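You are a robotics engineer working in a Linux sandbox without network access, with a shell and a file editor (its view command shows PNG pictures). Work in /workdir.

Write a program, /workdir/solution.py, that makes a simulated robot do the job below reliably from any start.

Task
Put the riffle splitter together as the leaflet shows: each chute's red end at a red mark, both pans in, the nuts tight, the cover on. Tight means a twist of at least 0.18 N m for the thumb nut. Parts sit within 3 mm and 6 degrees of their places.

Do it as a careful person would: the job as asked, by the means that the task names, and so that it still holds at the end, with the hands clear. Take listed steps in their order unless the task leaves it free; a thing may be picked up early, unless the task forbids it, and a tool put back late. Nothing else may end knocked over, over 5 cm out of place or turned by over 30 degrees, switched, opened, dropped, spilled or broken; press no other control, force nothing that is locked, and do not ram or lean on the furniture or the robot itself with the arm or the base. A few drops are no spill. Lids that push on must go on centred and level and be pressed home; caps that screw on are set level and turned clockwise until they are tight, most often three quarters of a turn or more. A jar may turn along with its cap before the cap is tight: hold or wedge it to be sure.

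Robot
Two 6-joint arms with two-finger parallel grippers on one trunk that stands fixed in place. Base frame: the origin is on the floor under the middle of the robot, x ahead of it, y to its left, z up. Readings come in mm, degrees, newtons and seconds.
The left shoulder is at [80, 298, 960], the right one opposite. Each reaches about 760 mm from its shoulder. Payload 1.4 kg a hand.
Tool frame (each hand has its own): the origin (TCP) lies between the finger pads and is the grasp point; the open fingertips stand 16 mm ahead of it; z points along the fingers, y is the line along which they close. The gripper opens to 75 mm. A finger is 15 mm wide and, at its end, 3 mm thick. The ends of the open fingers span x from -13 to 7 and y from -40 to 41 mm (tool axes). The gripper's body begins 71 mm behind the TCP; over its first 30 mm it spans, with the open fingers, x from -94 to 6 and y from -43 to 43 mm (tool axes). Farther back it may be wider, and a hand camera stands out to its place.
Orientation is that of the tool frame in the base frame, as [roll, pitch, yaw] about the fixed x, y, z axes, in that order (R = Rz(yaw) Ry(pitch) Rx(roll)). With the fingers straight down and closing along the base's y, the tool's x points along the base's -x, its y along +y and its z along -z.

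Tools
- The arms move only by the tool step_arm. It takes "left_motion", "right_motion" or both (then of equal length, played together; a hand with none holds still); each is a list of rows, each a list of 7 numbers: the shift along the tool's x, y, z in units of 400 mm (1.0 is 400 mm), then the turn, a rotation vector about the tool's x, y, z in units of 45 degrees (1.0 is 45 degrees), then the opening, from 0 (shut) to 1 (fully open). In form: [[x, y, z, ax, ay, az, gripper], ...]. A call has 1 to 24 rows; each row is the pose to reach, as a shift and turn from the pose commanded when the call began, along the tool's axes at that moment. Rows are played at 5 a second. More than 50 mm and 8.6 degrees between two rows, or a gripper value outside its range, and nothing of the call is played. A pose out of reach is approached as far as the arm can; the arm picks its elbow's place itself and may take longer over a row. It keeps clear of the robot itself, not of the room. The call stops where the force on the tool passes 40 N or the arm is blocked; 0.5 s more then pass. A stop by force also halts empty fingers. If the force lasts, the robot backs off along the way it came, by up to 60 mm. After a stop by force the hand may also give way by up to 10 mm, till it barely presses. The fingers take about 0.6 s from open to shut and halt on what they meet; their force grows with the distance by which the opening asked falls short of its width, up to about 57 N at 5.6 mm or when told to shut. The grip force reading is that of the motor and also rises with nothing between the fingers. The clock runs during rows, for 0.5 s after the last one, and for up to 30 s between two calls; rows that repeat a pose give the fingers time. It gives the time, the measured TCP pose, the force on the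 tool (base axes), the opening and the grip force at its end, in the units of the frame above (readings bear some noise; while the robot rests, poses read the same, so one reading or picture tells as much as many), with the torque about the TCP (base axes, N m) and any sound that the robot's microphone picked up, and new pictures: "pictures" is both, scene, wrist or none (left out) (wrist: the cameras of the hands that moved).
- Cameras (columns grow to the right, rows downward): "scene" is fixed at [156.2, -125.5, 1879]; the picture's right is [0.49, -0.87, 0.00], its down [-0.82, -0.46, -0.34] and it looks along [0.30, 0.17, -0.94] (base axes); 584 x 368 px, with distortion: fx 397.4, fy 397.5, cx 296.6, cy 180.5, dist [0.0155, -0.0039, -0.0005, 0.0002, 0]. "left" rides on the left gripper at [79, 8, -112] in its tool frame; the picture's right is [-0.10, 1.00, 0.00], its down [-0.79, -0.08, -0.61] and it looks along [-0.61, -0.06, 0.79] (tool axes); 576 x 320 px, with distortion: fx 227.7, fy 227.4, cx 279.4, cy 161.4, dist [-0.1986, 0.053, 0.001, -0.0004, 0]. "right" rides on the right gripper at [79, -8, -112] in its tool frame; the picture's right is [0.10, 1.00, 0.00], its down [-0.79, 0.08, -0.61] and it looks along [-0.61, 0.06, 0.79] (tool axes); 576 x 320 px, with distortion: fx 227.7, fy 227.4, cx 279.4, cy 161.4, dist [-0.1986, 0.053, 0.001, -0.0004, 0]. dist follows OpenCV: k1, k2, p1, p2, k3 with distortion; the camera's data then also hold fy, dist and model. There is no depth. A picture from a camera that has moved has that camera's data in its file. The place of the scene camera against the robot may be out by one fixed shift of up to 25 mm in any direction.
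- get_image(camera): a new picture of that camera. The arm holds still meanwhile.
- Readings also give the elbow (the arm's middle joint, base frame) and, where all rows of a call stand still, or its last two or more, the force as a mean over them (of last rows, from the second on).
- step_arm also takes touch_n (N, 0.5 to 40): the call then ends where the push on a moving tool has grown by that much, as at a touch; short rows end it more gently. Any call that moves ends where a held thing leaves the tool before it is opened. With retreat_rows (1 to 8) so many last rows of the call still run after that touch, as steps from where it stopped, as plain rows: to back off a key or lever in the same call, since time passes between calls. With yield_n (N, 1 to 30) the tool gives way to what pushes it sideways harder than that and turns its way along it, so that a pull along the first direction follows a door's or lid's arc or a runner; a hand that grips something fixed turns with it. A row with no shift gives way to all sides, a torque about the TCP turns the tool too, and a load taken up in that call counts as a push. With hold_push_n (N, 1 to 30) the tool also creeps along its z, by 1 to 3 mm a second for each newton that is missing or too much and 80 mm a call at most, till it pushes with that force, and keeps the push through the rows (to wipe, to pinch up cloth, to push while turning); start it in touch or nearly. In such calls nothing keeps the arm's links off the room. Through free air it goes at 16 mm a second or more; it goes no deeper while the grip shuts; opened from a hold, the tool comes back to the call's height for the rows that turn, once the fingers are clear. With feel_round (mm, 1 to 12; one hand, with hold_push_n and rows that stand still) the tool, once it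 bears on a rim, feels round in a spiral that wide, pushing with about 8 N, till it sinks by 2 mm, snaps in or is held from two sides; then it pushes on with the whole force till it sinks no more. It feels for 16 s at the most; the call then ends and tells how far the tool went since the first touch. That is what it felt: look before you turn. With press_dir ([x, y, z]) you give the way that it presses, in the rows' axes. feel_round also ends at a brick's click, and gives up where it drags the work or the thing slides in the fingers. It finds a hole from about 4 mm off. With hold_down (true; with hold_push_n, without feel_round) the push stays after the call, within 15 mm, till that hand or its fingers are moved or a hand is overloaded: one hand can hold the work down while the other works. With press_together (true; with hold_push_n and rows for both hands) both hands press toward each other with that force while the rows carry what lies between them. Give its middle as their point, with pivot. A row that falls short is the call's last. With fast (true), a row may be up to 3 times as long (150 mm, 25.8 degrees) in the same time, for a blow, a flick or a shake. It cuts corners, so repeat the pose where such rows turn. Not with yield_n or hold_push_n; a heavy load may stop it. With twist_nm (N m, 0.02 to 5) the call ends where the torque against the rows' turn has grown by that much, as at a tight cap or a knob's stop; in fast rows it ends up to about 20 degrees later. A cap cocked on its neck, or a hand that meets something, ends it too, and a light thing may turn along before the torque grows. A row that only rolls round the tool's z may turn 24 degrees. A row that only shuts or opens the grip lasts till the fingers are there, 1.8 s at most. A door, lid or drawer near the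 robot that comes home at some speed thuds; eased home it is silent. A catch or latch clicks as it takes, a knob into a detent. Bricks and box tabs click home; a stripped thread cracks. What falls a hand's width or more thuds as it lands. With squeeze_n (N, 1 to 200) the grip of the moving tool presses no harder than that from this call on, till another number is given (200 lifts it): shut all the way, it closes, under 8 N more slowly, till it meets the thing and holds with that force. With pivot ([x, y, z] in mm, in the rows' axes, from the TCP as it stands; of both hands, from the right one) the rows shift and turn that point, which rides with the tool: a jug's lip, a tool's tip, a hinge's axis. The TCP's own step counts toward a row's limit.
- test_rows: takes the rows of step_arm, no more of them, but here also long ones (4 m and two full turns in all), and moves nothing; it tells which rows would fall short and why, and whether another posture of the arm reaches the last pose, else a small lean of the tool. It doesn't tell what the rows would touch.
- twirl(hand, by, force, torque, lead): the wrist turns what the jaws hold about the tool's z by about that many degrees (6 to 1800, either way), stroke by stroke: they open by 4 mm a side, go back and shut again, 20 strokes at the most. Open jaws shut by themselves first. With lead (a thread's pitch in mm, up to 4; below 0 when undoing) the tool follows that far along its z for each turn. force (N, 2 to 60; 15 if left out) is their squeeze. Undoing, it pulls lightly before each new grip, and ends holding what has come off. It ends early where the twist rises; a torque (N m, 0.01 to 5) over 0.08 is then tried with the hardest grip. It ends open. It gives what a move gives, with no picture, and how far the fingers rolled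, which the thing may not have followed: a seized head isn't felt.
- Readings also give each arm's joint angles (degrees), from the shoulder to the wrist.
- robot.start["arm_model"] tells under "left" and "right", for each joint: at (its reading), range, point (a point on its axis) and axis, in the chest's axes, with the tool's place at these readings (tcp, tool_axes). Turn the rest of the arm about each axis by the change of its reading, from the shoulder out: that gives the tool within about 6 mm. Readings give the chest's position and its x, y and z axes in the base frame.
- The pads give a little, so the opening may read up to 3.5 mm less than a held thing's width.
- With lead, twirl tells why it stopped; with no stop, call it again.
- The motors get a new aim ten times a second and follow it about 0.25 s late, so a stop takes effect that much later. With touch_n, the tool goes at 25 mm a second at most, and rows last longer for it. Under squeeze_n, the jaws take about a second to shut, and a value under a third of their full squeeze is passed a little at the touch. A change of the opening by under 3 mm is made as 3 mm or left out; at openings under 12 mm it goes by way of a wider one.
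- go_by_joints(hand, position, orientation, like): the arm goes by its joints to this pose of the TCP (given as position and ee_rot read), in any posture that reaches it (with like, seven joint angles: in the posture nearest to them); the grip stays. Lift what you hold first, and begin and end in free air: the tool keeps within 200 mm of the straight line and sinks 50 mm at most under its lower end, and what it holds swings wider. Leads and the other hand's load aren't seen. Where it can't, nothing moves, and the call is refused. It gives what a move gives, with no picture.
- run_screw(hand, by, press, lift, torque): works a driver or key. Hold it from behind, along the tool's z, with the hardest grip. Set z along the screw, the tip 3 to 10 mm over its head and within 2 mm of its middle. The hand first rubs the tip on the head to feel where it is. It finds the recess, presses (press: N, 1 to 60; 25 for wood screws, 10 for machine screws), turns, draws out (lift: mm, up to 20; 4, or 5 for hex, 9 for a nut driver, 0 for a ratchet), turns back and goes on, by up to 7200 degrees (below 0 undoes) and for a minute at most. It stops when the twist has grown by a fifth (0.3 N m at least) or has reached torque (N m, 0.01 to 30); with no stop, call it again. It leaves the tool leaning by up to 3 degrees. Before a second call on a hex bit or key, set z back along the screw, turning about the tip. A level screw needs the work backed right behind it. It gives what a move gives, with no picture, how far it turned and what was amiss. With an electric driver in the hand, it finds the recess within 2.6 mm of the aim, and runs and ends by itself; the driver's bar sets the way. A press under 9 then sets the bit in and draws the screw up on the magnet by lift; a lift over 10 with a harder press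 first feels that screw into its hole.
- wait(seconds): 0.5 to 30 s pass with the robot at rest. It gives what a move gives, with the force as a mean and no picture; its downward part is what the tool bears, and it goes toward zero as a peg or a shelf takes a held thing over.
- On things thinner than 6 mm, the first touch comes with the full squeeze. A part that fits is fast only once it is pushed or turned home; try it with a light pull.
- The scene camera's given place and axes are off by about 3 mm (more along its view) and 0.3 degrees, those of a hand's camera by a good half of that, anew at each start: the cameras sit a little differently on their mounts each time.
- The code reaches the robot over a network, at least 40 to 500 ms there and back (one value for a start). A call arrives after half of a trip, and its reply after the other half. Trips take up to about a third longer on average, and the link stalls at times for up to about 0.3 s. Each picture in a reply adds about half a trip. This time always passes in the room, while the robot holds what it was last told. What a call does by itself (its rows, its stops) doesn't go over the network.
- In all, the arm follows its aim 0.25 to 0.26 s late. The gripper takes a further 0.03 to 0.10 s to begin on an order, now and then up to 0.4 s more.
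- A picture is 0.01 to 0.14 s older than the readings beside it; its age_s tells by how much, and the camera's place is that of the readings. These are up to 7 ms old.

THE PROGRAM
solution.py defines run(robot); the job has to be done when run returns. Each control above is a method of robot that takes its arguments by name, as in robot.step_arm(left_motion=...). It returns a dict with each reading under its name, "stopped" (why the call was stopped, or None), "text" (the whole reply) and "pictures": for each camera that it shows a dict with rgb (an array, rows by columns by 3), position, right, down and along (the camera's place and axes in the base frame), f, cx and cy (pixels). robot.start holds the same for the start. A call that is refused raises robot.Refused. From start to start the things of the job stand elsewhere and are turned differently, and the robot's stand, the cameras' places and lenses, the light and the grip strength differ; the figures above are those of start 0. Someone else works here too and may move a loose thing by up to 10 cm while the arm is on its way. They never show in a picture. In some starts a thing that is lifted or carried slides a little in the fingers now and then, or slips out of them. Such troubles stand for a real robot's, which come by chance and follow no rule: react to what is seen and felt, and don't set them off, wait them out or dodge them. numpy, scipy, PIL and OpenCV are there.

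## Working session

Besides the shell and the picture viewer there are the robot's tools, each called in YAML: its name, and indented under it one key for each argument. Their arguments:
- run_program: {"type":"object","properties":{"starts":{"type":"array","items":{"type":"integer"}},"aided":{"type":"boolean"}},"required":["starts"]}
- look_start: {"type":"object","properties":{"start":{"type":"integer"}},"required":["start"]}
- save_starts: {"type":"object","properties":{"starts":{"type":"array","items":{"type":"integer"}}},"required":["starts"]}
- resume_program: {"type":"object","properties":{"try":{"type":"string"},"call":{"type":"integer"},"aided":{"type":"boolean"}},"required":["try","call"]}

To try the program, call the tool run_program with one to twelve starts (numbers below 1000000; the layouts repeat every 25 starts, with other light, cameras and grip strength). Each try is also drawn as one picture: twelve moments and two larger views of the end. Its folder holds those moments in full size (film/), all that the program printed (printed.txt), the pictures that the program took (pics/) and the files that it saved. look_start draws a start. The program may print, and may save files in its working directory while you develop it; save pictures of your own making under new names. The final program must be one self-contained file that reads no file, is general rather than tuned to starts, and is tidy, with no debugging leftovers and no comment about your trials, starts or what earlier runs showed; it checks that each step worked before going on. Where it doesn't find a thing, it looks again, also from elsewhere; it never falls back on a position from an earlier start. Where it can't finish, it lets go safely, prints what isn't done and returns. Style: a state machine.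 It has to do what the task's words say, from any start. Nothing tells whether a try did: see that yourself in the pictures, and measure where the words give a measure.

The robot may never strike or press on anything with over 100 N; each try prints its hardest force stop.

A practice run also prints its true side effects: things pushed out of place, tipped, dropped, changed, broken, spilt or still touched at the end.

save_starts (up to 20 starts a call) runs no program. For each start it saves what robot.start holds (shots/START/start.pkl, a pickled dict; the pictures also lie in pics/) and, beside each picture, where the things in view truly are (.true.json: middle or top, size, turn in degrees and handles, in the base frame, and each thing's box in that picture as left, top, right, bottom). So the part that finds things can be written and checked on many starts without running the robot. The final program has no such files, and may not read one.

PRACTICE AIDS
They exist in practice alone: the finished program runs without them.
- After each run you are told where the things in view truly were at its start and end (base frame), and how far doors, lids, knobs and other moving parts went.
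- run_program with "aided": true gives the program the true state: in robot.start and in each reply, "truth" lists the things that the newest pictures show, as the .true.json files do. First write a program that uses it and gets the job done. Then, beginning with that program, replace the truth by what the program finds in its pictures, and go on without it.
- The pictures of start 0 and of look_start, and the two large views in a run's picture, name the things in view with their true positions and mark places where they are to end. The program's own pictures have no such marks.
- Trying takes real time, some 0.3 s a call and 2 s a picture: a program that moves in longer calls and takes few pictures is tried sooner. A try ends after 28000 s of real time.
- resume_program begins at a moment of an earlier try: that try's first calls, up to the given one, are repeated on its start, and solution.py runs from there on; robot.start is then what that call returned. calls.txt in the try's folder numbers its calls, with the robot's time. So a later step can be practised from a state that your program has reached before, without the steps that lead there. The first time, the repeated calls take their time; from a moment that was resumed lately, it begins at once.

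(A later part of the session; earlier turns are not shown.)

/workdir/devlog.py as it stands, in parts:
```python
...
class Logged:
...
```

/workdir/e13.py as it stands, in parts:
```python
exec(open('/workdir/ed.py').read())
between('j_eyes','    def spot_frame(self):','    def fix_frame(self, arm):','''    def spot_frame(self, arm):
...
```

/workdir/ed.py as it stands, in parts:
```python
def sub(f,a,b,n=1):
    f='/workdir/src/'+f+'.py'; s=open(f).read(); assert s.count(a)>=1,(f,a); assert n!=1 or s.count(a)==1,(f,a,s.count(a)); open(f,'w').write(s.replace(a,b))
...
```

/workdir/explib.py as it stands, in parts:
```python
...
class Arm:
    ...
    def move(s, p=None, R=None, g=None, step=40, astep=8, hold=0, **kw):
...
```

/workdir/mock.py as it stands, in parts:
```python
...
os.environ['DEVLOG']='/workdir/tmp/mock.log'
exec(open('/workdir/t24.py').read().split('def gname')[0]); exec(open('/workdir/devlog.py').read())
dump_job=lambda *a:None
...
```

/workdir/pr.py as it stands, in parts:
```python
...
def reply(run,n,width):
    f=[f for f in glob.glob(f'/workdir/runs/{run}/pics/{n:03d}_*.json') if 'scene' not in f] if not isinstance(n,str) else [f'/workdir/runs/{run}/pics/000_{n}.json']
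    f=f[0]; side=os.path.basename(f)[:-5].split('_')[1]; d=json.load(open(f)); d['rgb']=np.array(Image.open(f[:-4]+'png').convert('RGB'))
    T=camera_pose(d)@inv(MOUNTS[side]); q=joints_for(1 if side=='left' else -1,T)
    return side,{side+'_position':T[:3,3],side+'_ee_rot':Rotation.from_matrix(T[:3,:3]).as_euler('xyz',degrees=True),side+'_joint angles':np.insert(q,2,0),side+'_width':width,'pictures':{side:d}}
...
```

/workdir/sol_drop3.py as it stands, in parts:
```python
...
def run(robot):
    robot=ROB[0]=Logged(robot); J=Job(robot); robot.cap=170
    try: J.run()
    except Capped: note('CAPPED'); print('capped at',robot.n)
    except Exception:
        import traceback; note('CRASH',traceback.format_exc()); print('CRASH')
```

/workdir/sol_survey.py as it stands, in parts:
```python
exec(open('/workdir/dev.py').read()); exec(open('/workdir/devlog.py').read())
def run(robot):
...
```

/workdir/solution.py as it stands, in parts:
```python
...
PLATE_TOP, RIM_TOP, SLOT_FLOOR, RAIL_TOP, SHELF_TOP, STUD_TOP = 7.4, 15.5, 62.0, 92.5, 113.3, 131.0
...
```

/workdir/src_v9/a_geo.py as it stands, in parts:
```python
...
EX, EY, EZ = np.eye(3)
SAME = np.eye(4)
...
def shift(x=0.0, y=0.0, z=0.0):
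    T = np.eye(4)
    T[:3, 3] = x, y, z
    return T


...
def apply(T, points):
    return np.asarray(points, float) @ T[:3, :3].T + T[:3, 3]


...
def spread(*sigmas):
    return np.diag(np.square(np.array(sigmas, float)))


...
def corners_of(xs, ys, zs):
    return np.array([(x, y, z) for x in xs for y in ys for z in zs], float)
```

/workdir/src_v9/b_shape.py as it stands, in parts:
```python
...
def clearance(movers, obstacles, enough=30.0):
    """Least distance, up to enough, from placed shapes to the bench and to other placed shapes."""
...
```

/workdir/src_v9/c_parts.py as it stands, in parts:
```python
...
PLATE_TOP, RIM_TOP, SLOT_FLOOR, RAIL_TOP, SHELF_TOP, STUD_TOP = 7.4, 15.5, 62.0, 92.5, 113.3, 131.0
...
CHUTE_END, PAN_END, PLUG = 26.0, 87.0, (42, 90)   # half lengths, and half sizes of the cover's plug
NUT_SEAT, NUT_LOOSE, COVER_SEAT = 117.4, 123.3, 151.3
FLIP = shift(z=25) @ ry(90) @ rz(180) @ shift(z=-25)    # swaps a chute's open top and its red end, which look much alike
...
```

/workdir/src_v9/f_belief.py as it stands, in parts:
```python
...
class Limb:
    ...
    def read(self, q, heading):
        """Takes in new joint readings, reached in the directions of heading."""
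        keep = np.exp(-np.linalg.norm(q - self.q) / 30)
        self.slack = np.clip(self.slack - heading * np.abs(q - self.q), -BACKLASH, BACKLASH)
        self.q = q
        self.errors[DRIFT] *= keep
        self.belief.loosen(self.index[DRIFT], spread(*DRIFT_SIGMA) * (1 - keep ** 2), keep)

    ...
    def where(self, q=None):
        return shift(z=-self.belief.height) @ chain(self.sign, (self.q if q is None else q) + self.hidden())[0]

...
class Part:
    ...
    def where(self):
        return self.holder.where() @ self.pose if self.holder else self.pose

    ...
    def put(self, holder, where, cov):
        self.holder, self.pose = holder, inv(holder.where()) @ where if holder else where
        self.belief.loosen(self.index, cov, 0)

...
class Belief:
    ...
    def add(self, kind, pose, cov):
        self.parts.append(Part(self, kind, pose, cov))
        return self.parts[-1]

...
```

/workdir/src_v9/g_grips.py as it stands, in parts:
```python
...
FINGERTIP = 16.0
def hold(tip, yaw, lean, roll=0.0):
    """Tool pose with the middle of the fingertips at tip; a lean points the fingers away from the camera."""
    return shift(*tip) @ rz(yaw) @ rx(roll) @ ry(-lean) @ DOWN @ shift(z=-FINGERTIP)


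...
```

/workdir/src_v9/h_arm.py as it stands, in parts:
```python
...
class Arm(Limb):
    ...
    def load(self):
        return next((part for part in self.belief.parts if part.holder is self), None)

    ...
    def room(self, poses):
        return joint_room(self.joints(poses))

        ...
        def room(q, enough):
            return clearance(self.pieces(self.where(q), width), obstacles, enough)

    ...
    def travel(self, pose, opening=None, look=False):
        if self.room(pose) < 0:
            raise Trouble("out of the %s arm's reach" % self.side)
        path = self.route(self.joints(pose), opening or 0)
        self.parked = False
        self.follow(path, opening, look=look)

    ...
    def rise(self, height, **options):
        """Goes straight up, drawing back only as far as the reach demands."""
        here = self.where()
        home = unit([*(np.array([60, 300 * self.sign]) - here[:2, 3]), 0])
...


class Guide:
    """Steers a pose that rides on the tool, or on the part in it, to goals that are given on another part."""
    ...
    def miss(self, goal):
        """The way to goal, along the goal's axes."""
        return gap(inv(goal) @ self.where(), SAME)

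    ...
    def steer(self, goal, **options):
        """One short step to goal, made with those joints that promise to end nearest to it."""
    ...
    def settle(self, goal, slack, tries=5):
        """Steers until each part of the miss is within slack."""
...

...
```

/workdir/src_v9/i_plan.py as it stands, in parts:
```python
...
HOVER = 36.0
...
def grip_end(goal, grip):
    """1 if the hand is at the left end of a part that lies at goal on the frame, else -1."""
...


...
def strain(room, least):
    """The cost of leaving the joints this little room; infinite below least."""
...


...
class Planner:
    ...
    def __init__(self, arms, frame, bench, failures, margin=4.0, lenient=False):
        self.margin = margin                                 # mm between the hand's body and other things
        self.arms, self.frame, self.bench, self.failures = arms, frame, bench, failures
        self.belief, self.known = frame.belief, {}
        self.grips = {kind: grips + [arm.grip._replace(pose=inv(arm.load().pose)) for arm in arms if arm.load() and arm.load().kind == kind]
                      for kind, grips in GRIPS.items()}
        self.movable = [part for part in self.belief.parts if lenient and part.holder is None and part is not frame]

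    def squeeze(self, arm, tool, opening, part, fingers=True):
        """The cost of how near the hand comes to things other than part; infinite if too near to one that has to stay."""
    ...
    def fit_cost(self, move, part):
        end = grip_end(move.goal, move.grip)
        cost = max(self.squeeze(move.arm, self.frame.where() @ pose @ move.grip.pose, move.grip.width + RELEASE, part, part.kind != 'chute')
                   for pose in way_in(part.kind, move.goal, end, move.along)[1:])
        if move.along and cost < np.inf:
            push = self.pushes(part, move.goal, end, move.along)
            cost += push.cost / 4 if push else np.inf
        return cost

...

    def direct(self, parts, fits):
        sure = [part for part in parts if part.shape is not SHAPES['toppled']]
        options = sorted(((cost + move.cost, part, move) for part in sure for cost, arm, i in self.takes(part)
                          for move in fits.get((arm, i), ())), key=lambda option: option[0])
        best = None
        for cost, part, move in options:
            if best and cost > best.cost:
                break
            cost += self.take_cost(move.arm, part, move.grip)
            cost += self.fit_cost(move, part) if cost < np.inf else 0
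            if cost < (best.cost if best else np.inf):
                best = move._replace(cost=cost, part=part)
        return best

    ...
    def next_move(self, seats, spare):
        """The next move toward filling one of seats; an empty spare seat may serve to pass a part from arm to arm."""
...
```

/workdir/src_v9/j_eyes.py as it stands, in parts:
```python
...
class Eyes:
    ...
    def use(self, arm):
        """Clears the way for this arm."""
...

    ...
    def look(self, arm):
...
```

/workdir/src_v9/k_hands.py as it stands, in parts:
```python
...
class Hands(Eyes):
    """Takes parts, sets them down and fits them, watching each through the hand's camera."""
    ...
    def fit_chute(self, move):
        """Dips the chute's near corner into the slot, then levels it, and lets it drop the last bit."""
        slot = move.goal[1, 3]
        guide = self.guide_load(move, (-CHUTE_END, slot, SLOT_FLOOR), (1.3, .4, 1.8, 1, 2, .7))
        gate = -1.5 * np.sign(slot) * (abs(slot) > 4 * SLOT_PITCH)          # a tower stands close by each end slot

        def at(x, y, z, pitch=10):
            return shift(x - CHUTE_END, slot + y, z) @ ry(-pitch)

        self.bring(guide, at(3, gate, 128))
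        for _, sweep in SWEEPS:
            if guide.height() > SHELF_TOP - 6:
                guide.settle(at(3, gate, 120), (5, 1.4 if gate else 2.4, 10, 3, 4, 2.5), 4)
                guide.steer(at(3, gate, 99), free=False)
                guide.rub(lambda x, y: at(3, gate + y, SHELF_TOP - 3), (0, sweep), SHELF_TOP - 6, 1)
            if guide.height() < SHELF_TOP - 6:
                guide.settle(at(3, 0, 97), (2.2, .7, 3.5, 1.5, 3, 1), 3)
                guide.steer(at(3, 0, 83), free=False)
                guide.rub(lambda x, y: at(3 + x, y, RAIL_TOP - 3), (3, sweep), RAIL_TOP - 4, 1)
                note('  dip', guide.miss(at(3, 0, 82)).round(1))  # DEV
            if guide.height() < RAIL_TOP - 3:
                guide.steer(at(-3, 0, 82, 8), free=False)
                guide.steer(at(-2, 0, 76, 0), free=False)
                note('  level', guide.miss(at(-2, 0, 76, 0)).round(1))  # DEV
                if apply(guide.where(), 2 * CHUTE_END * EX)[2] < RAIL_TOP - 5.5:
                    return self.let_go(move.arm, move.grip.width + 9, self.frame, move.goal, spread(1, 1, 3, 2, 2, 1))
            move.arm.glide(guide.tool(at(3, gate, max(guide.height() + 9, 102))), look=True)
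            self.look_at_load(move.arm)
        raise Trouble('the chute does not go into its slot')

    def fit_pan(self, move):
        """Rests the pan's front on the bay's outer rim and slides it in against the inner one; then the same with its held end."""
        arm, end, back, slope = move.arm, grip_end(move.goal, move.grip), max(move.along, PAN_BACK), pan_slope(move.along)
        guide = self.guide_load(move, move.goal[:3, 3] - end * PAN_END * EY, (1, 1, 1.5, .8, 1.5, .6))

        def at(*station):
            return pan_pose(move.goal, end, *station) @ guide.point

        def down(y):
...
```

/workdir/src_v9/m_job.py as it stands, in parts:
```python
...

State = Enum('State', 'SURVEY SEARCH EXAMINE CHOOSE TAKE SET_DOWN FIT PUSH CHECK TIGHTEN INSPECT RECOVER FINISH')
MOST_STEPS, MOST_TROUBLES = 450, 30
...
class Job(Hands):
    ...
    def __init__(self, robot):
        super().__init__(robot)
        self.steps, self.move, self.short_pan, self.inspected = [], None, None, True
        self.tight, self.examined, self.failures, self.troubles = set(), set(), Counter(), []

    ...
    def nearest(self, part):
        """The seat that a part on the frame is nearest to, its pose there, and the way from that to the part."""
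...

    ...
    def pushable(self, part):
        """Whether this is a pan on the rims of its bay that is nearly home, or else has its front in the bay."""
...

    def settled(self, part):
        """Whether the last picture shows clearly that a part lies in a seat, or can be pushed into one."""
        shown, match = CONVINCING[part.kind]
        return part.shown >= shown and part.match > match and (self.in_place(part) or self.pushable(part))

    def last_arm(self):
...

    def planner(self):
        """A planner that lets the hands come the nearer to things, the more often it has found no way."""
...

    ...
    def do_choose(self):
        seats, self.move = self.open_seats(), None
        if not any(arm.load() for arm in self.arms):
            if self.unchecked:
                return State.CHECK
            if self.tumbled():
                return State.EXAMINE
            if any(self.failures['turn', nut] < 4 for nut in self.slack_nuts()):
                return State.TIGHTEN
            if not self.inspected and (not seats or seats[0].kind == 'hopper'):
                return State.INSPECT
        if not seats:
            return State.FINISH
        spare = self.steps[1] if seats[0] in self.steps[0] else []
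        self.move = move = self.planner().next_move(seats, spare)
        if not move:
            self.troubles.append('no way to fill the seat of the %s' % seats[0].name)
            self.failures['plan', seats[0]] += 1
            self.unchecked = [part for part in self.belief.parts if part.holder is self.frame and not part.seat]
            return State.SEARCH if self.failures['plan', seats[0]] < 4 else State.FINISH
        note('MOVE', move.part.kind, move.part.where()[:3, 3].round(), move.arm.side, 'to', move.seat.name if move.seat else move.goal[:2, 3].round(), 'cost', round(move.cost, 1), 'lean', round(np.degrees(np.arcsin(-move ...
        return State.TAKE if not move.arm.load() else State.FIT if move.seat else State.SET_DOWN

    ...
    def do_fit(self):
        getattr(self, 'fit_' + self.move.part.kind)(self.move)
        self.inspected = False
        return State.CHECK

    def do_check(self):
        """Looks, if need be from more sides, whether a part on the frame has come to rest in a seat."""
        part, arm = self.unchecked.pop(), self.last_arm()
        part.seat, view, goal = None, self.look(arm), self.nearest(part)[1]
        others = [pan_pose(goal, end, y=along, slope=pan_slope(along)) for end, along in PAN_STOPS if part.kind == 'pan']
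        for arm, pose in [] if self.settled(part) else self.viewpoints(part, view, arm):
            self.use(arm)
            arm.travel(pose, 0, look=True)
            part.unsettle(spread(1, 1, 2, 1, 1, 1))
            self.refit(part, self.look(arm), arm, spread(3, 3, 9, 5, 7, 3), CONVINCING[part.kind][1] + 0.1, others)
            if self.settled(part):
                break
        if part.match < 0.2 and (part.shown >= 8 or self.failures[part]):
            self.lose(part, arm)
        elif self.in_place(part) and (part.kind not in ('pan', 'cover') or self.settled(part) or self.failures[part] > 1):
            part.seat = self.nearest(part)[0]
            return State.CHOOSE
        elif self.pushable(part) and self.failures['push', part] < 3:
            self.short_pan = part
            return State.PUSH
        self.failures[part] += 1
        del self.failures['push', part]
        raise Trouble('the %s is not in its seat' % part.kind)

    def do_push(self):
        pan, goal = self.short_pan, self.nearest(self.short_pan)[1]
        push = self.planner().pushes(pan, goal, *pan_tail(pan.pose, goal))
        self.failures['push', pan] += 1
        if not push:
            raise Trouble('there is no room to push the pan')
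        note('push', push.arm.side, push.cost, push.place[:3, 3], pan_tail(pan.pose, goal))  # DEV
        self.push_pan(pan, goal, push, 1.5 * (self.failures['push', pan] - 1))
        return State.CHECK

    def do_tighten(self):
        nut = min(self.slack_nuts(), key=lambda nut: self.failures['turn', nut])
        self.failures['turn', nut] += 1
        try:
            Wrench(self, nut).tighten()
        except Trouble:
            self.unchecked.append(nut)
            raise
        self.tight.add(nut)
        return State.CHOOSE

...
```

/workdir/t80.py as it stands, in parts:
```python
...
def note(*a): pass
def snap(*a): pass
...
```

```bash
cd /workdir && sed -n '/def do_choose/,/def do_tighten/p' src/m_job.py | grep -n "DEV" ; cat > e14.py <<'EOF'
exec(open('/workdir/ed.py').read())
sub('i_plan','''        end = grip_end(move.goal, move.grip)
        cost = max(self.squeeze(''','''        if clearance([(part.shape, self.frame.where() @ move.goal)], [(other.shape, other.where()) for other in self.strays - {part}], 1) < 1:
            return np.inf
        end = grip_end(move.goal, move.grip)
        cost = max(self.squeeze(''')
sub('i_plan','''part.holder is None and part is not frame]
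''','''part.holder is None and part is not frame]
        self.strays = {part for part in self.belief.parts if part.holder is frame and not part.seat}     # these may block a seat
''')
sub('i_plan','''    def direct(self, parts, fits):''','''    def tap(self, chute):
        """The best arm, and its tool's pose on the frame, to touch the higher end of a chute's top."""
        top = max(apply(chute.pose, corners_of((2 - CHUTE_END, CHUTE_END - 2), (0,), (CHUTE_TOP,))), key=lambda point: point[2])

        def cost(way):
            arm, tool = way[0], self.frame.where() @ way[1]
            return strain(arm.room(np.array([tool, shift(z=HOVER) @ tool])).min(), 3) + self.squeeze(arm, tool, 0, chute, False)

        return min(product(self.arms, [hold(top, yaw, lean) for yaw in (0, -20, 20, -40, 40) for lean in (10, 20, 30, 40)]), key=cost)

    def direct(self, parts, fits):''')
sub('c_parts','''NUT_SEAT, NUT_LOOSE, COVER_SEAT = 117.4, 123.3, 151.3''','''CHUTE_TOP, NUT_SEAT, NUT_LOOSE, COVER_SEAT = 50.0, 117.4, 123.3, 151.3''')
sub('k_hands','''    def fit_pan(self, move):''','''    def tap_chute(self, chute, goal, arm, touch):
        """Presses a chute that sticks in its slot down with the shut fingertips."""
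        guide = Guide(arm, arm, SAME, self.frame, (1, 1, 1, 3, 3, 3))
        self.use(arm)
        arm.travel(guide.tool(shift(z=HOVER) @ touch), 0, look=True)
        self.look(arm)
        guide.steer(shift(z=10) @ touch)
        guide.settle(shift(z=7) @ touch, (3, 3, 4, 5, 5, 5), 2)
        chute.put(self.frame, self.frame.where() @ goal, spread(1, 1, 3, 2, 2, 1))
        self.unchecked.append(chute)
        guide.steer(shift(z=SLOT_FLOOR + CHUTE_TOP - 2 - apply(touch, FINGERTIP * EZ)[2]) @ touch, free=False)
        note('  tap', touch[:3, 3], guide.miss(touch).round(1), arm.reply[arm.side + '_contact_force'])  # DEV
        arm.rise(HOVER, look=True)

    def fit_pan(self, move):''')
sub('m_job','SET_DOWN FIT PUSH CHECK','SET_DOWN FIT CHECK PUSH TAP')
sub('m_job','''        self.steps, self.move, self.short_pan, self.inspected = [], None, None, True
        self.tight, self.examined, self.failures, self.troubles = set(), set(), Counter(), []''',
'''        self.steps, self.move, self.stuck, self.inspected = [], None, None, True
        self.tight, self.examined, self.checked, self.failures, self.troubles = set(), set(), set(), Counter(), []''')
sub('m_job','''    def settled(self, part):''','''    def jammed(self, part):
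        """Whether this is a chute that stands between the rails of a slot, though not at its bottom."""
        return part.kind == 'chute' and np.all(np.abs(self.nearest(part)[2]) < (6, 4, 22, 6, 14, 6))

    def settled(self, part):''')
sub('m_job','''        self.move = move = self.planner().next_move(seats, spare)
''','''        move = self.planner().next_move(seats, spare)
''')
sub('m_job','''        return State.TAKE if not move.arm.load()''','''        if move.part.holder is self.frame and move.part not in self.checked and not move.part.seat:
            self.unchecked.append(move.part)                    # it may have slid home since it was checked
            return State.CHECK
        self.move = move
        return State.TAKE if not move.arm.load()''')
sub('m_job','''        self.inspected = False
''','''        self.inspected, self.checked = False, set()
''')
sub('m_job','''        part, arm = self.unchecked.pop(), self.last_arm()
''','''        part, arm = self.unchecked.pop(), self.last_arm()
        self.checked.add(part)
''')
sub('m_job','''        elif self.pushable(part) and self.failures['push', part] < 3:
            self.short_pan = part
            return State.PUSH
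''','''        elif (self.pushable(part) or self.jammed(part)) and self.failures['push', part] < 3:
            self.stuck = part
            self.failures['push', part] += 1
            return State.PUSH if part.kind == 'pan' else State.TAP
''')
sub('m_job','''self.short_pan, self.nearest(self.short_pan)[1]''','''self.stuck, self.nearest(self.stuck)[1]''')
sub('m_job','''        self.failures['push', pan] += 1
''','')
sub('m_job','''    def do_tighten(self):''','''    def do_tap(self):
        self.tap_chute(self.stuck, self.nearest(self.stuck)[1], *self.planner().tap(self.stuck))
        return State.CHECK

    def do_tighten(self):''')
EOF
python e14.py; python build.py; grep -n "short_pan" src/*.py; sed -n '/def do_choose/,/def do_take/p;/def do_check/,/def do_tighten/p' src/m_job.py; sed -n '/def fit_chute/,/def tap_chute/p' src/k_hands.py | grep -n "DEV\|steer"
```

```text
21:        note('MOVE', move.part.kind, move.part.where()[:3, 3].round(), move.arm.side, 'to', move.seat.name if move.seat else move.goal[:2, 3].round(), 'cost', round(move.cost, 1), 'lean', round(np.degrees(np.arcsin(-move.grip.pose[2, 0]))), 'along', move.along)  # DEV
70:        note('push', push.arm.side, push.cost, push.place[:3, 3], pan_tail(pan.pose, goal))  # DEV
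undefined []
unused []
unused attrs set()
2659 lines; longest 145
    def do_choose(self):
        seats, self.move = self.open_seats(), None
        if not any(arm.load() for arm in self.arms):
            if self.unchecked:
                return State.CHECK
            if self.tumbled():
                return State.EXAMINE
            if any(self.failures['turn', nut] < 4 for nut in self.slack_nuts()):
                return State.TIGHTEN
            if not self.inspected and (not seats or seats[0].kind == 'hopper'):
                return State.INSPECT
        if not seats:
            return State.FINISH
        spare = self.steps[1] if seats[0] in self.steps[0] else []
        move = self.planner().next_move(seats, spare)
        if not move:
            self.troubles.append('no way to fill the seat of the %s' % seats[0].name)
            self.failures['plan', seats[0]] += 1
            self.unchecked = [part for part in self.belief.parts if part.holder is self.frame and not part.seat]
            return State.SEARCH if self.failures['plan', seats[0]] < 4 else State.FINISH
        note('MOVE', move.part.kind, move.part.where()[:3, 3].round(), move.arm.side, 'to', move.seat.name if move.seat else move.goal[:2, 3].round(), 'cost', round(move.cost, 1), 'lean', round(np.degrees(np.arcsin(-move.grip.pose[2, 0]))), 'along', move.along)  # DEV
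        if move.part.holder is self.frame and move.part not in self.checked and not move.part.seat:
            self.unchecked.append(move.part)                    # it may have slid home since it was checked
            return State.CHECK
        self.move = move
        return State.TAKE if not move.arm.load() else State.FIT if move.seat else State.SET_DOWN

    def do_take(self):
    def do_check(self):
        """Looks, if need be from more sides, whether a part on the frame has come to rest in a seat."""
        part, arm = self.unchecked.pop(), self.last_arm()
        self.checked.add(part)
        part.seat, view, goal = None, self.look(arm), self.nearest(part)[1]
        others = [pan_pose(goal, end, y=along, slope=pan_slope(along)) for end, along in PAN_STOPS if part.kind == 'pan']
        for arm, pose in [] if self.settled(part) else self.viewpoints(part, view, arm):
            self.use(arm)
            arm.travel(pose, 0, look=True)
            part.unsettle(spread(1, 1, 2, 1, 1, 1))
            self.refit(part, self.look(arm), arm, spread(3, 3, 9, 5, 7, 3), CONVINCING[part.kind][1] + 0.1, others)
            if self.settled(part):
                break
        if part.match < 0.2 and (part.shown >= 8 or self.failures[part]):
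            self.lose(part, arm)
        elif self.in_place(part) and (part.kind not in ('pan', 'cover') or self.settled(part) or self.failures[part] > 1):
            part.seat = self.nearest(part)[0]
            return State.CHOOSE
        elif (self.pushable(part) or self.jammed(part)) and self.failures['push', part] < 3:
            self.stuck = part
            self.failures['push', part] += 1
            return State.PUSH if part.kind == 'pan' else State.TAP
        self.failures[part] += 1
        del self.failures['push', part]
        raise Trouble('the %s is not in its seat' % part.kind)

    def do_push(self):
        pan, goal = self.stuck, self.nearest(self.stuck)[1]
        push = self.planner().pushes(pan, goal, *pan_tail(pan.pose, goal))
        if not push:
            raise Trouble('there is no room to push the pan')
        note('push', push.arm.side, push.cost, push.place[:3, 3], pan_tail(pan.pose, goal))  # DEV
        self.push_pan(pan, goal, push, 1.5 * (self.failures['push', pan] - 1))
        return State.CHECK

    def do_tap(self):
        self.tap_chute(self.stuck, self.nearest(self.stuck)[1], *self.planner().tap(self.stuck))
        return State.CHECK

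    def do_tighten(self):
14:                guide.steer(at(3, gate, 99), free=False)
18:                guide.steer(at(3, 0, 83), free=False)
20:                note('  dip', guide.miss(at(3, 0, 82)).round(1))  # DEV
22:                guide.steer(at(-3, 0, 82, 8), free=False)
23:                guide.steer(at(-2, 0, 76, 0), free=False)
24:                note('  level', guide.miss(at(-2, 0, 76, 0)).round(1))  # DEV
```

```bash
cd /workdir && cat > sol_jam.py <<'EOF'
exec(open('/workdir/dev.py').read()); exec(open('/workdir/devlog.py').read())
import textwrap
src=open('/workdir/src/k_hands.py').read()
f=textwrap.dedent(src[src.index('    def fit_chute'):src.index('    def tap_chute')])
f=f.replace("guide.steer(at(-2, 0, 76, 0), free=False)","guide.steer(at(*JAM()), free=False)").replace("< RAIL_TOP - 5.5","< RAIL_TOP + 6")
RNG=np.random.default_rng(1)
def JAM():
    j=(RNG.uniform(-2,3),0,RNG.uniform(66,80),RNG.uniform(4,12)); note('JAM',np.round(j,1)); return j
exec(f); Hands.fit_chute=fit_chute
class J2(Job):
    forced=set()
    def do_survey(self):
        s=super().do_survey(); self.steps=self.steps[:2]+self.steps[2:4]
        self.all=self.steps; self.steps=[[],[]]+self.steps[2:4]; return s
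    def do_check(self):
        part=self.unchecked[-1]; s=super().do_check()
        note('CHECKED',s.name,self.nearest(part)[0].name,self.nearest(part)[2].round(1),part.match)
        if s is State.CHOOSE and part not in self.forced and (len(self.forced)%3==0 or part.seat.name in ('chute 1','chute 10')):
            self.forced.add(part); part.seat=None; self.stuck=part; note('FORCED'); return State.TAP
        self.forced.add(part); return s
def run(robot):
    robot=ROB[0]=Logged(robot); robot.cap=420; J=J2(robot)
    try: J.run()
    except Capped: note('CAPPED'); print('capped at',robot.n)
    except Exception:
        import traceback; note('CRASH',traceback.format_exc()); print('CRASH')
EOF
cp sol_jam.py solution.py; timeout 400 python mock.py 5 2>&1 | tail -3
```

```text
The splitter is assembled.
5 299 calls 856 s 27 []
```

run_program:
  starts: [721,804,809]

```text
start 721: the program ran to its end; ended at 691 s after 231 calls; force stops 0; side effects: none; picture: runs/031_start721/film.png
truly, at the start (base frame, mm): splitter frame middle [527.0, 38.0, 805.0], turned -85.0 degrees; chute middle [369.0, 143.0, 765.0], turned -41.0 degrees; chute middle [376.0, 297.0, 765.0], turned 90.0 degrees; chute middle [374.0, 216.0, 765.0], turned 88.0 degrees; chute middle [411.0, 348.0, 765.0], turned 18.0 degrees; chute middle [398.0, 459.0, 765.0], turned -147.0 degrees; chute middle [440.0, 234.0, 765.0], turned 127.0 degrees; chute middle [522.0, 218.0, 765.0], turned 99.0 degrees; chute middle [445.0, 295.0, 765.0], turned -97.0 degrees; chute middle [488.0, 340.0, 765.0], turned -108.0 degrees; chute middle [533.0, 476.0, 765.0], turned 163.0 degrees; catch pan middle [567.0, 344.0, 761.0], turned -91.0 degrees; catch pan middle [647.0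, 345.0, 761.0], turned -90.0 degrees; hopper middle [416.0, -285.0, 763.0], turned -89.0 degrees; dust cover middle [560.0, -247.0, 756.0], turned -94.0 degrees; thumb nut middle [674.0, -282.0, 748.0], turned 55.0 degrees
truly, at the end (base frame, mm): splitter frame middle [527.0, 38.0, 805.0], turned -85.0 degrees; chute middle [520.0, 118.0, 827.0], turned -85.0 degrees; chute middle [528.0, 29.0, 827.0], turned 95.0 degrees; chute middle [522.0, 100.0, 827.0], turned 95.0 degrees; chute middle [531.0, -7.0, 827.0], turned 94.0 degrees; chute middle [523.0, 82.0, 827.0], turned -85.0 degrees; chute middle [532.0, -26.0, 827.0], turned -85.0 degrees; chute middle [534.0, -44.0, 827.0], turned 95.0 degrees; chute middle [530.0, 11.0, 827.0], turned -85.0 degrees; chute middle [526.0, 46.0, 827.0], turned -84.0 degrees; chute middle [524.0, 64.0, 827.0], turned 96.0 degrees; catch pan middle [489.0, 350.0, 761.0], turned -92.0 degrees; catch pan middle [647.0, 345.0, 761.0], turned -90.0 degrees; hopper middle [416.0, -285.0, 763.0], turned -89.0 degrees; dust cover middle [560.0, -247.0, 756.0], turned -94.0 degrees; thumb nut middle [674.0, -282.0, 748.0], turned 55.0 degrees
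The splitter is assembled.

start 804: the program ran to its end; ended at 655 s after 240 calls; force stops 0; side effects: none; picture: runs/031_start804/film.png
truly, at the start (base frame, mm): splitter frame middle [561.0, -16.0, 805.0], turned -92.0 degrees; chute middle [414.0, 136.0, 765.0], turned -163.0 degrees; chute middle [435.0, 227.0, 765.0], turned 80.0 degrees; chute middle [449.0, 319.0, 765.0], turned 80.0 degrees; chute middle [392.0, 296.0, 765.0], turned -168.0 degrees; chute middle [419.0, 471.0, 765.0], turned -164.0 degrees; chute middle [514.0, 176.0, 765.0], turned 22.0 degrees; chute middle [535.0, 245.0, 765.0], turned 87.0 degrees; chute middle [528.0, 281.0, 765.0], turned -90.0 degrees; chute middle [527.0, 344.0, 765.0], turned -86.0 degrees; chute middle [536.0, 414.0, 765.0], turned 149.0 degrees; catch pan middle [621.0, 284.0, 761.0], turned -80.0 degrees; catch pan middle [732.0, 314.0, 761.0], turned -97.0 degrees; hopper middle [470.0, -356.0, 763.0], turned -85.0 degrees; dust cover middle [593.0, -320.0, 756.0], turned -90.0 degrees; thumb nut middle [673.0, -209.0, 748.0], turned 166.0 degrees
truly, at the end (base frame, mm): splitter frame middle [561.0, -16.0, 805.0], turned -92.0 degrees; chute middle [563.0, 28.0, 827.0], turned -93.0 degrees; chute middle [562.0, 11.0, 827.0], turned 88.0 degrees; chute middle [564.0, 46.0, 827.0], turned 87.0 degrees; chute middle [565.0, 65.0, 827.0], turned -92.0 degrees; chute middle [560.0, -62.0, 827.0], turned 88.0 degrees; chute middle [558.0, -79.0, 827.0], turned -92.0 degrees; chute middle [559.0, -98.0, 827.0], turned 87.0 degrees; chute middle [561.0, -44.0, 827.0], turned -92.0 degrees; chute middle [562.0, -8.0, 827.0], turned -92.0 degrees; chute middle [561.0,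 -26.0, 827.0], turned 87.0 degrees; catch pan middle [621.0, 284.0, 761.0], turned -80.0 degrees; catch pan middle [732.0, 314.0, 761.0], turned -97.0 degrees; hopper middle [470.0, -356.0, 763.0], turned -85.0 degrees; dust cover middle [593.0, -320.0, 756.0], turned -90.0 degrees; thumb nut middle [673.0, -209.0, 748.0], turned 166.0 degrees
The splitter is assembled.

start 809: the program ran to its end; ended at 449 s after 155 calls; force stops 0; side effects: none; picture: runs/031_start809/film.png
truly, at the start (base frame, mm): splitter frame middle [498.0, -104.0, 805.0], turned -82.0 degrees; chute middle [387.0, 118.0, 765.0], turned -103.0 degrees; chute middle [363.0, 196.0, 765.0], turned 82.0 degrees; chute middle [383.0, 241.0, 765.0], turned 112.0 degrees; chute middle [394.0, 321.0, 765.0], turned -86.0 degrees; chute middle [389.0, 399.0, 765.0], turned 155.0 degrees; chute middle [505.0, 128.0, 765.0], turned -107.0 degrees; chute middle [470.0, 169.0, 765.0], turned 92.0 degrees; chute middle [474.0, 240.0, 765.0], turned -75.0 degrees; chute middle [478.0, 299.0, 765.0], turned 44.0 degrees; chute middle [475.0, 387.0, 765.0], turned 74.0 degrees; catch pan middle [555.0, 268.0, 761.0], turned -89.0 degrees; catch pan middle [693.0, 277.0, 761.0], turned 106.0 degrees; hopper middle [405.0, -456.0, 763.0], turned 98.0 degrees; dust cover middle [550.0, -396.0, 756.0], turned -91.0 degrees; thumb nut middle [675.0, -354.0, 748.0], turned 94.0 degrees
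truly, at the end (base frame, mm): splitter frame middle [498.0, -104.0, 805.0], turned -82.0 degrees; chute middle [492.0, -60.0, 827.0], turned -83.0 degrees; chute middle [502.0, -131.0, 827.0], turned -82.0 degrees; chute middle [506.0, -167.0, 827.0], turned -82.0 degrees; chute middle [488.0, -23.0, 841.0], turned -82.0 degrees; chute middle [389.0, 399.0, 765.0], turned 155.0 degrees; chute middle [505.0, 128.0, 765.0], turned -107.0 degrees; chute middle [470.0, 169.0, 765.0], turned 92.0 degrees; chute middle [496.0, -95.0, 827.0], turned -82.0 degrees; chute middle [478.0, 299.0, 765.0], turned 44.0 degrees; chute middle [475.0, 387.0, 765.0], turned 74.0 degrees; catch pan middle [555.0, 268.0, 761.0], turned -89.0 degrees; catch pan middle [693.0, 277.0, 761.0], turned 106.0 degrees; hopper middle [405.0, -456.0, 763.0], turned 98.0 degrees; dust cover middle [550.0, -396.0, 756.0], turned -91.0 degrees; thumb nut middle [675.0, -354.0, 748.0], turned 94.0 degrees
truly, parts that move: brown sample box lid flap turns from 90 (shut) to 0 (open) degrees: 0 at the start, 0 to 0 on the way, 0 at the end
Not done: the chute 1 is not in place; the chute 2 is not in place; the chute 4 is not in place; the chute 6 is not in place; the chute 8 is not in place; the chute 10 is not in place. Last trouble: no way to fill the seat of the chute 1.
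```

```bash
cd /workdir && for s in 721 804; do echo == $s; grep -h "CHECKED TAP\|  tap\|TROUBLE" -A0 runs/031_start$s/log.txt | grep -v "^--" | cut -c1-150; done; echo == 809; grep -h "JAM\|CHECKED\|  tap\|TROUBLE\|MOVE\|FORCED\|seat chute" runs/031_start809/log.txt | cut -c1-140 | tail -42
```

```text
== 721
[35 116s 203r]   tap [-29.24  81.2  127.42] [ 3.3  2.4  0.8  0.9 -2.5 -0.4] [-4.3, 1.8, 0.6]
[87 263s 465r]   tap [-33.9  -27.26 124.62] [ 3.1  0.7  0.8  1.5 -2.   0.2] [-9.1, 7.2, 1.4]
[126 380s 661r] TROUBLE the left arm stopped: stopped in row 7 (left hand): the held thing left the tool; the commanded pose is now the measured one
[164 492s 850r] CHECKED TAP chute 4 [ 1.9 -1.8 20.6 -1.2 -9.4  0.2] 0.9
[168 508s 868r]   tap [  7.09  26.44 148.14] [-13.4   2.4 -18.1   2.1  -3.5  -0.3] [-2.7, 2.8, 2.0]
[186 565s 969r] CHECKED TAP chute 6 [ 1.8  0.3 19.8 -0.4 -8.4  0.2] 1.0
[190 580s 985r]   tap [  8.    -8.27 147.02] [-10.3  -0.2 -15.1  -2.    3.1   0.5] [4.6, -3.5, 0.8]
[228 680s 1162r]   tap [-33.02 -78.5  124.68] [ 1.9 -0.5  1.6  1.3 -2.8 -0.3] [-7.6, 6.3, 1.1]
== 804
[41 121s 221r]   tap [-31.88  81.69 126.66] [ 1.2 -0.8 -1.   1.3 -3.  -0.4] [-5.6, 2.0, 0.0]
[74 207s 379r] CHECKED TAP chute 5 [ 1.7 -0.9 20.  -0.1 -8.5  0.4] 0.88
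[80 229s 404r]   tap [  8.43   4.82 147.25] [-14.   -1.2 -16.6  -0.7  -4.4   0.3] [3.3, 1.7, 4.9]
[103 285s 486r]   tap [-33.31 -24.02 125.06] [-1.9 -1.3 -0.6  1.  -3.  -0.1] [-4.7, 3.3, 1.0]
[136 372s 639r] CHECKED TAP chute 9 [ 0.2 -0.4 20.6  0.4 -8.3  0.5] 0.22
[140 385s 654r]   tap [  6.5  -63.66 147.79] [-14.6  -0.2 -17.6   1.5   4.2  -0.9] [7.4, 4.8, -0.9]
[178 481s 813r]   tap [ 14.22  30.9  125.  ] [ 6.9  0.7  1.2  0.2 -1.4  0.1] [-0.5, 0.2, 3.2]
[231 620s 1063r] CHECKED TAP chute 10 [  2.6  -2.5  21.4  -3.3 -10.8   0.2] 0.91
[237 644s 1092r]   tap [  6.47 -80.57 149.23] [-21.6   0.6 -23.1  -0.6  -0.5   0.5] [1.4, 1.3, 2.0]
== 809
[64 188s 333r]   seat chute 3 [ 0.2  0.1  0.6  0.1  0.4 -0.2] 34 0.82 0.8
[64 188s 333r]   seat chute 3 [ 0.2  0.1  0.6  0.1  0.4 -0.2] 34 0.82 0.8
[64 188s 333r] CHECKED CHOOSE chute 3 [ 0.2  0.1  0.6  0.1  0.4 -0.2] 0.82
[64 188s 333r] MOVE chute [467. 254.  -0.] left to chute 5 cost 2.1 lean 45 along 0.0
[75 217s 383r] JAM [ 2.1  0.  71.7  8.4]
[78 222s 393r]   seat chute 5 [ 0.   0.   0.3 -0.   0.2  0.3] 32 1.0 0.3
[78 222s 393r]   seat chute 5 [ 0.   0.   0.3 -0.   0.2  0.3] 32 1.0 0.3
[78 222s 393r] CHECKED CHOOSE chute 5 [ 0.   0.   0.3 -0.   0.2  0.3] 1.0
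[78 222s 394r] MOVE chute [356. 207.  -0.] left to [397. 110.] cost 1.4 lean 10 along 0.0
[89 254s 443r] MOVE chute [397. 111.  -0.] right to chute 7 cost 0.3 lean 20 along 0.0
[103 292s 501r] JAM [-1.9  0.  76.5  8.3]
[106 297s 510r]   seat chute 7 [ 0.1 -0.   0.7  0.1  0.2 -0. ] 26 0.5 0.8
[106 297s 510r]   seat chute 7 [ 0.1 -0.   0.7  0.1  0.2 -0. ] 26 0.5 0.8
[106 297s 510r] CHECKED CHOOSE chute 7 [ 0.1 -0.   0.7  0.1  0.2 -0. ] 0.5
[106 297s 511r] MOVE chute [375. 252.   0.] left to [397. 110.] cost 1.3 lean 10 along 0.0
[119 335s 574r] MOVE chute [396. 111.  -0.] right to chute 9 cost 0.3 lean 20 along 0.0
[133 374s 638r] JAM [-0.4  0.  77.   6.4]
[136 379s 646r]   seat chute 9 [ 0.  -0.1  0.3  0.2  0.2 -0.1] 26 0.62 0.5
[136 379s 646r]   seat chute 9 [ 0.  -0.1  0.3  0.2  0.2 -0.1] 26 0.62 0.5
[136 379s 646r] CHECKED CHOOSE chute 9 [ 0.  -0.1  0.3  0.2  0.2 -0.1] 0.62
[136 379s 646r] FORCED
[140 388s 659r]   tap [-26.6  -63.36 128.18] [ 0.5  0.2  0.1 -0.5 -4.1  0.6] [-5.1, -1.5, -0.6]
[142 395s 669r]   seat chute 9 [-0.  -0.1  0.1  0.6  0.1  0.1] 31 0.84 0.2
[142 395s 669r]   seat chute 9 [-0.  -0.1  0.1  0.6  0.1  0.1] 31 0.84 0.2
[142 395s 669r] CHECKED CHOOSE chute 9 [-0.  -0.1  0.1  0.6  0.1  0.1] 0.84
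[144 405s 686r]   seat chute 1 [ 18.4   1.   21.9   0.4 -44.9   0.3] 37 0.84 40.2
[145 407s 690r]   seat chute 1 [ 18.2   1.3  21.8   0.6 -44.6   0.6] 37 0.78 40.1
[146 411s 695r]   seat chute 1 [ 18.3   1.1  22.2   0.8 -44.7   0.3] 31 0.94 40.6
[146 411s 695r]   seat chute 1 [ 18.3   1.1  22.2   0.8 -44.7   0.3] 31 0.94 40.6
[146 411s 695r] TROUBLE the chute is not in its seat
[147 411s 704r]   seat chute 1 [ 18.3   1.1  22.2   0.7 -44.8   0.3] 31 0.94 40.6
[148 419s 709r]   seat chute 1 [ 18.1   1.1  21.7   0.6 -44.5   0.6] 37 0.89 40.0
[149 421s 712r]   seat chute 1 [ 18.1   1.3  21.8   0.6 -44.5   0.8] 37 0.78 40.0
[150 425s 718r]   seat chute 1 [ 18.2   1.   22.2   0.7 -44.5   0.4] 31 0.94 40.5
[150 425s 718r]   seat chute 1 [ 18.2   1.   22.2   0.7 -44.5   0.4] 31 0.94 40.5
[150 425s 718r] TROUBLE the chute is not in its seat
[151 425s 726r]   seat chute 1 [ 18.1   0.9  22.2   0.6 -44.6   0.3] 31 0.94 40.5
[152 433s 731r]   seat chute 1 [ 18.    1.1  21.6   0.5 -44.3   0.6] 37 0.89 39.8
[153 436s 734r]   seat chute 1 [ 17.9   1.3  21.7   0.5 -44.2   0.8] 37 0.84 39.8
[154 440s 740r]   seat chute 1 [ 18.2   1.   21.8   0.6 -44.4   0.5] 31 0.94 40.0
[154 440s 740r]   seat chute 1 [ 18.2   1.   21.8   0.6 -44.4   0.5] 31 0.94 40.0
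[154 440s 740r] TROUBLE the chute is not in its seat
```

```bash
cd /workdir && grep -h "JAM\|CHECKED\|  tap\|TROUBLE\|MOVE\|FORCED\|seat chute\|level" runs/031_start809/log.txt | cut -c1-140 | head -22; for s in 721 804; do echo == $s; grep -h "CHECKED\|  tap\|JAM" runs/031_start$s/log.txt | grep -B1 -A2 "CHECKED TAP" | grep -v "^--\|  tap" | cut -c1-110; done
```

```text
[17 60s 98r] MOVE chute [384. 332.  -0.] left to chute 1 cost 0.7 lean 30 along 0.0
[31 95s 168r] JAM [ 0.6  0.  79.3  5.2]
[32 97s 171r]   level [ -5.8   0.2 -11.9  -0.6   4.8  -0.5]
[34 100s 179r]   seat chute 1 [ 0.1  0.2  3.5 -0.3  0.3 -0.3] 36 0.83 3.7
[35 102s 184r]   seat chute 1 [ 0.3  0.6  4.9 -0.5  0.   0.3] 27 0.81 4.9
[36 104s 189r]   seat chute 1 [  3.   -0.9   4.8   0.6 -10.8  -4.4] 27 0.78 9.8
[37 108s 195r]   seat chute 1 [ 13.9  -3.   14.    1.8 -36.2  -7.2] 29 0.79 29.8
[37 108s 195r]   seat chute 1 [ 13.9  -3.   14.    1.8 -36.2  -7.2] 29 0.79 29.8
[37 108s 195r] TROUBLE the chute is not in its seat
[37 108s 196r] MOVE chute [383. 129.  -0.] right to chute 3 cost 0.7 lean 30 along 0.0
[51 146s 265r] JAM [ 2.7  0.  70.4  7.4]
[52 148s 270r]   level [-5.6 -0.1 -2.4 -0.2  9.9  0.1]
[55 156s 285r]   seat chute 3 [ 2.6  2.  20.1  1.1 -9.3  0.3] 28 1.0 24.5
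[56 159s 290r]   seat chute 3 [ 2.3  2.1 20.9  1.9 -9.7  0.5] 30 0.93 25.5
[57 165s 300r]   seat chute 3 [ 2.   1.6 21.3  2.2 -9.7  0.3] 21 0.62 26.0
[57 165s 300r]   seat chute 3 [ 2.   1.6 21.3  2.2 -9.7  0.3] 21 0.62 26.0
[57 165s 300r] CHECKED TAP chute 3 [ 2.   1.6 21.3  2.2 -9.7  0.3] 0.62
[63 186s 328r]   tap [  7.62  48.25 148.85] [-14.2   0.1 -18.2   1.3  -0.6  -0.5] [3.4, -3.9, 6.4]
[64 188s 333r]   seat chute 3 [ 0.2  0.1  0.6  0.1  0.4 -0.2] 34 0.82 0.8
[64 188s 333r]   seat chute 3 [ 0.2  0.1  0.6  0.1  0.4 -0.2] 34 0.82 0.8
[64 188s 333r] CHECKED CHOOSE chute 3 [ 0.2  0.1  0.6  0.1  0.4 -0.2] 0.82
[64 188s 333r] MOVE chute [467. 254.  -0.] left to chute 5 cost 2.1 lean 45 along 0.0
== 721
[158 474s 819r] JAM [-1.   0.  69.7 10. ]
[164 492s 850r] CHECKED TAP chute 4 [ 1.9 -1.8 20.6 -1.2 -9.4  0.2] 0.9
[169 510s 871r] CHECKED CHOOSE chute 4 [ 0.1 -0.   0.4  0.   0.   0.2] 1.0
[179 541s 921r] JAM [-0.6  0.  72.8 11.8]
[186 565s 969r] CHECKED TAP chute 6 [ 1.8  0.3 19.8 -0.4 -8.4  0.2] 1.0
[191 582s 989r] CHECKED CHOOSE chute 6 [ 0.2  0.1  0.6 -0.2  0.2  0. ] 1.0
== 804
[68 190s 347r] JAM [ 2.1  0.  71.7  8.4]
[74 207s 379r] CHECKED TAP chute 5 [ 1.7 -0.9 20.  -0.1 -8.5  0.4] 0.88
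[81 231s 408r] CHECKED CHOOSE chute 5 [ 0.2 -0.2  0.5  0.   0.3 -0. ] 1.0
[130 356s 610r] JAM [-0.4  0.  77.   6.4]
[136 372s 639r] CHECKED TAP chute 9 [ 0.2 -0.4 20.6  0.4 -8.3  0.5] 0.22
[141 387s 659r] CHECKED CHOOSE chute 9 [-0.   0.1  0.3 -0.2  0.3  0.2] 0.94
[225 603s 1028r] JAM [-0.6  0.  68.2 11.8]
[231 620s 1063r] CHECKED TAP chute 10 [  2.6  -2.5  21.4  -3.3 -10.8   0.2] 0.91
[238 646s 1097r] CHECKED CHOOSE chute 10 [ 0.  -0.4  0.9  0.1 -0.1 -0.3] 1.0
```

```bash
cd /workdir && sed -i 's/< (6, 4, 22, 6, 14, 6))/< (6, 4, 26, 6, 15, 6))/' src/m_job.py && grep -n "6, 4, 26" src/m_job.py && python build.py solution.py && rm -rf src_v10 && cp -r src src_v10 && cp solution.py built_v10.py && timeout 400 python mock.py 9 2>&1 | tail -2; grep -c "DEV\|note(\|snap(" solution.py
```

```text
79:        return part.kind == 'chute' and np.all(np.abs(self.nearest(part)[2]) < (6, 4, 26, 6, 15, 6))
undefined []
unused []
unused attrs set()
2659 lines; longest 145
The splitter is assembled.
9 337 calls 937 s 33 []
0
```

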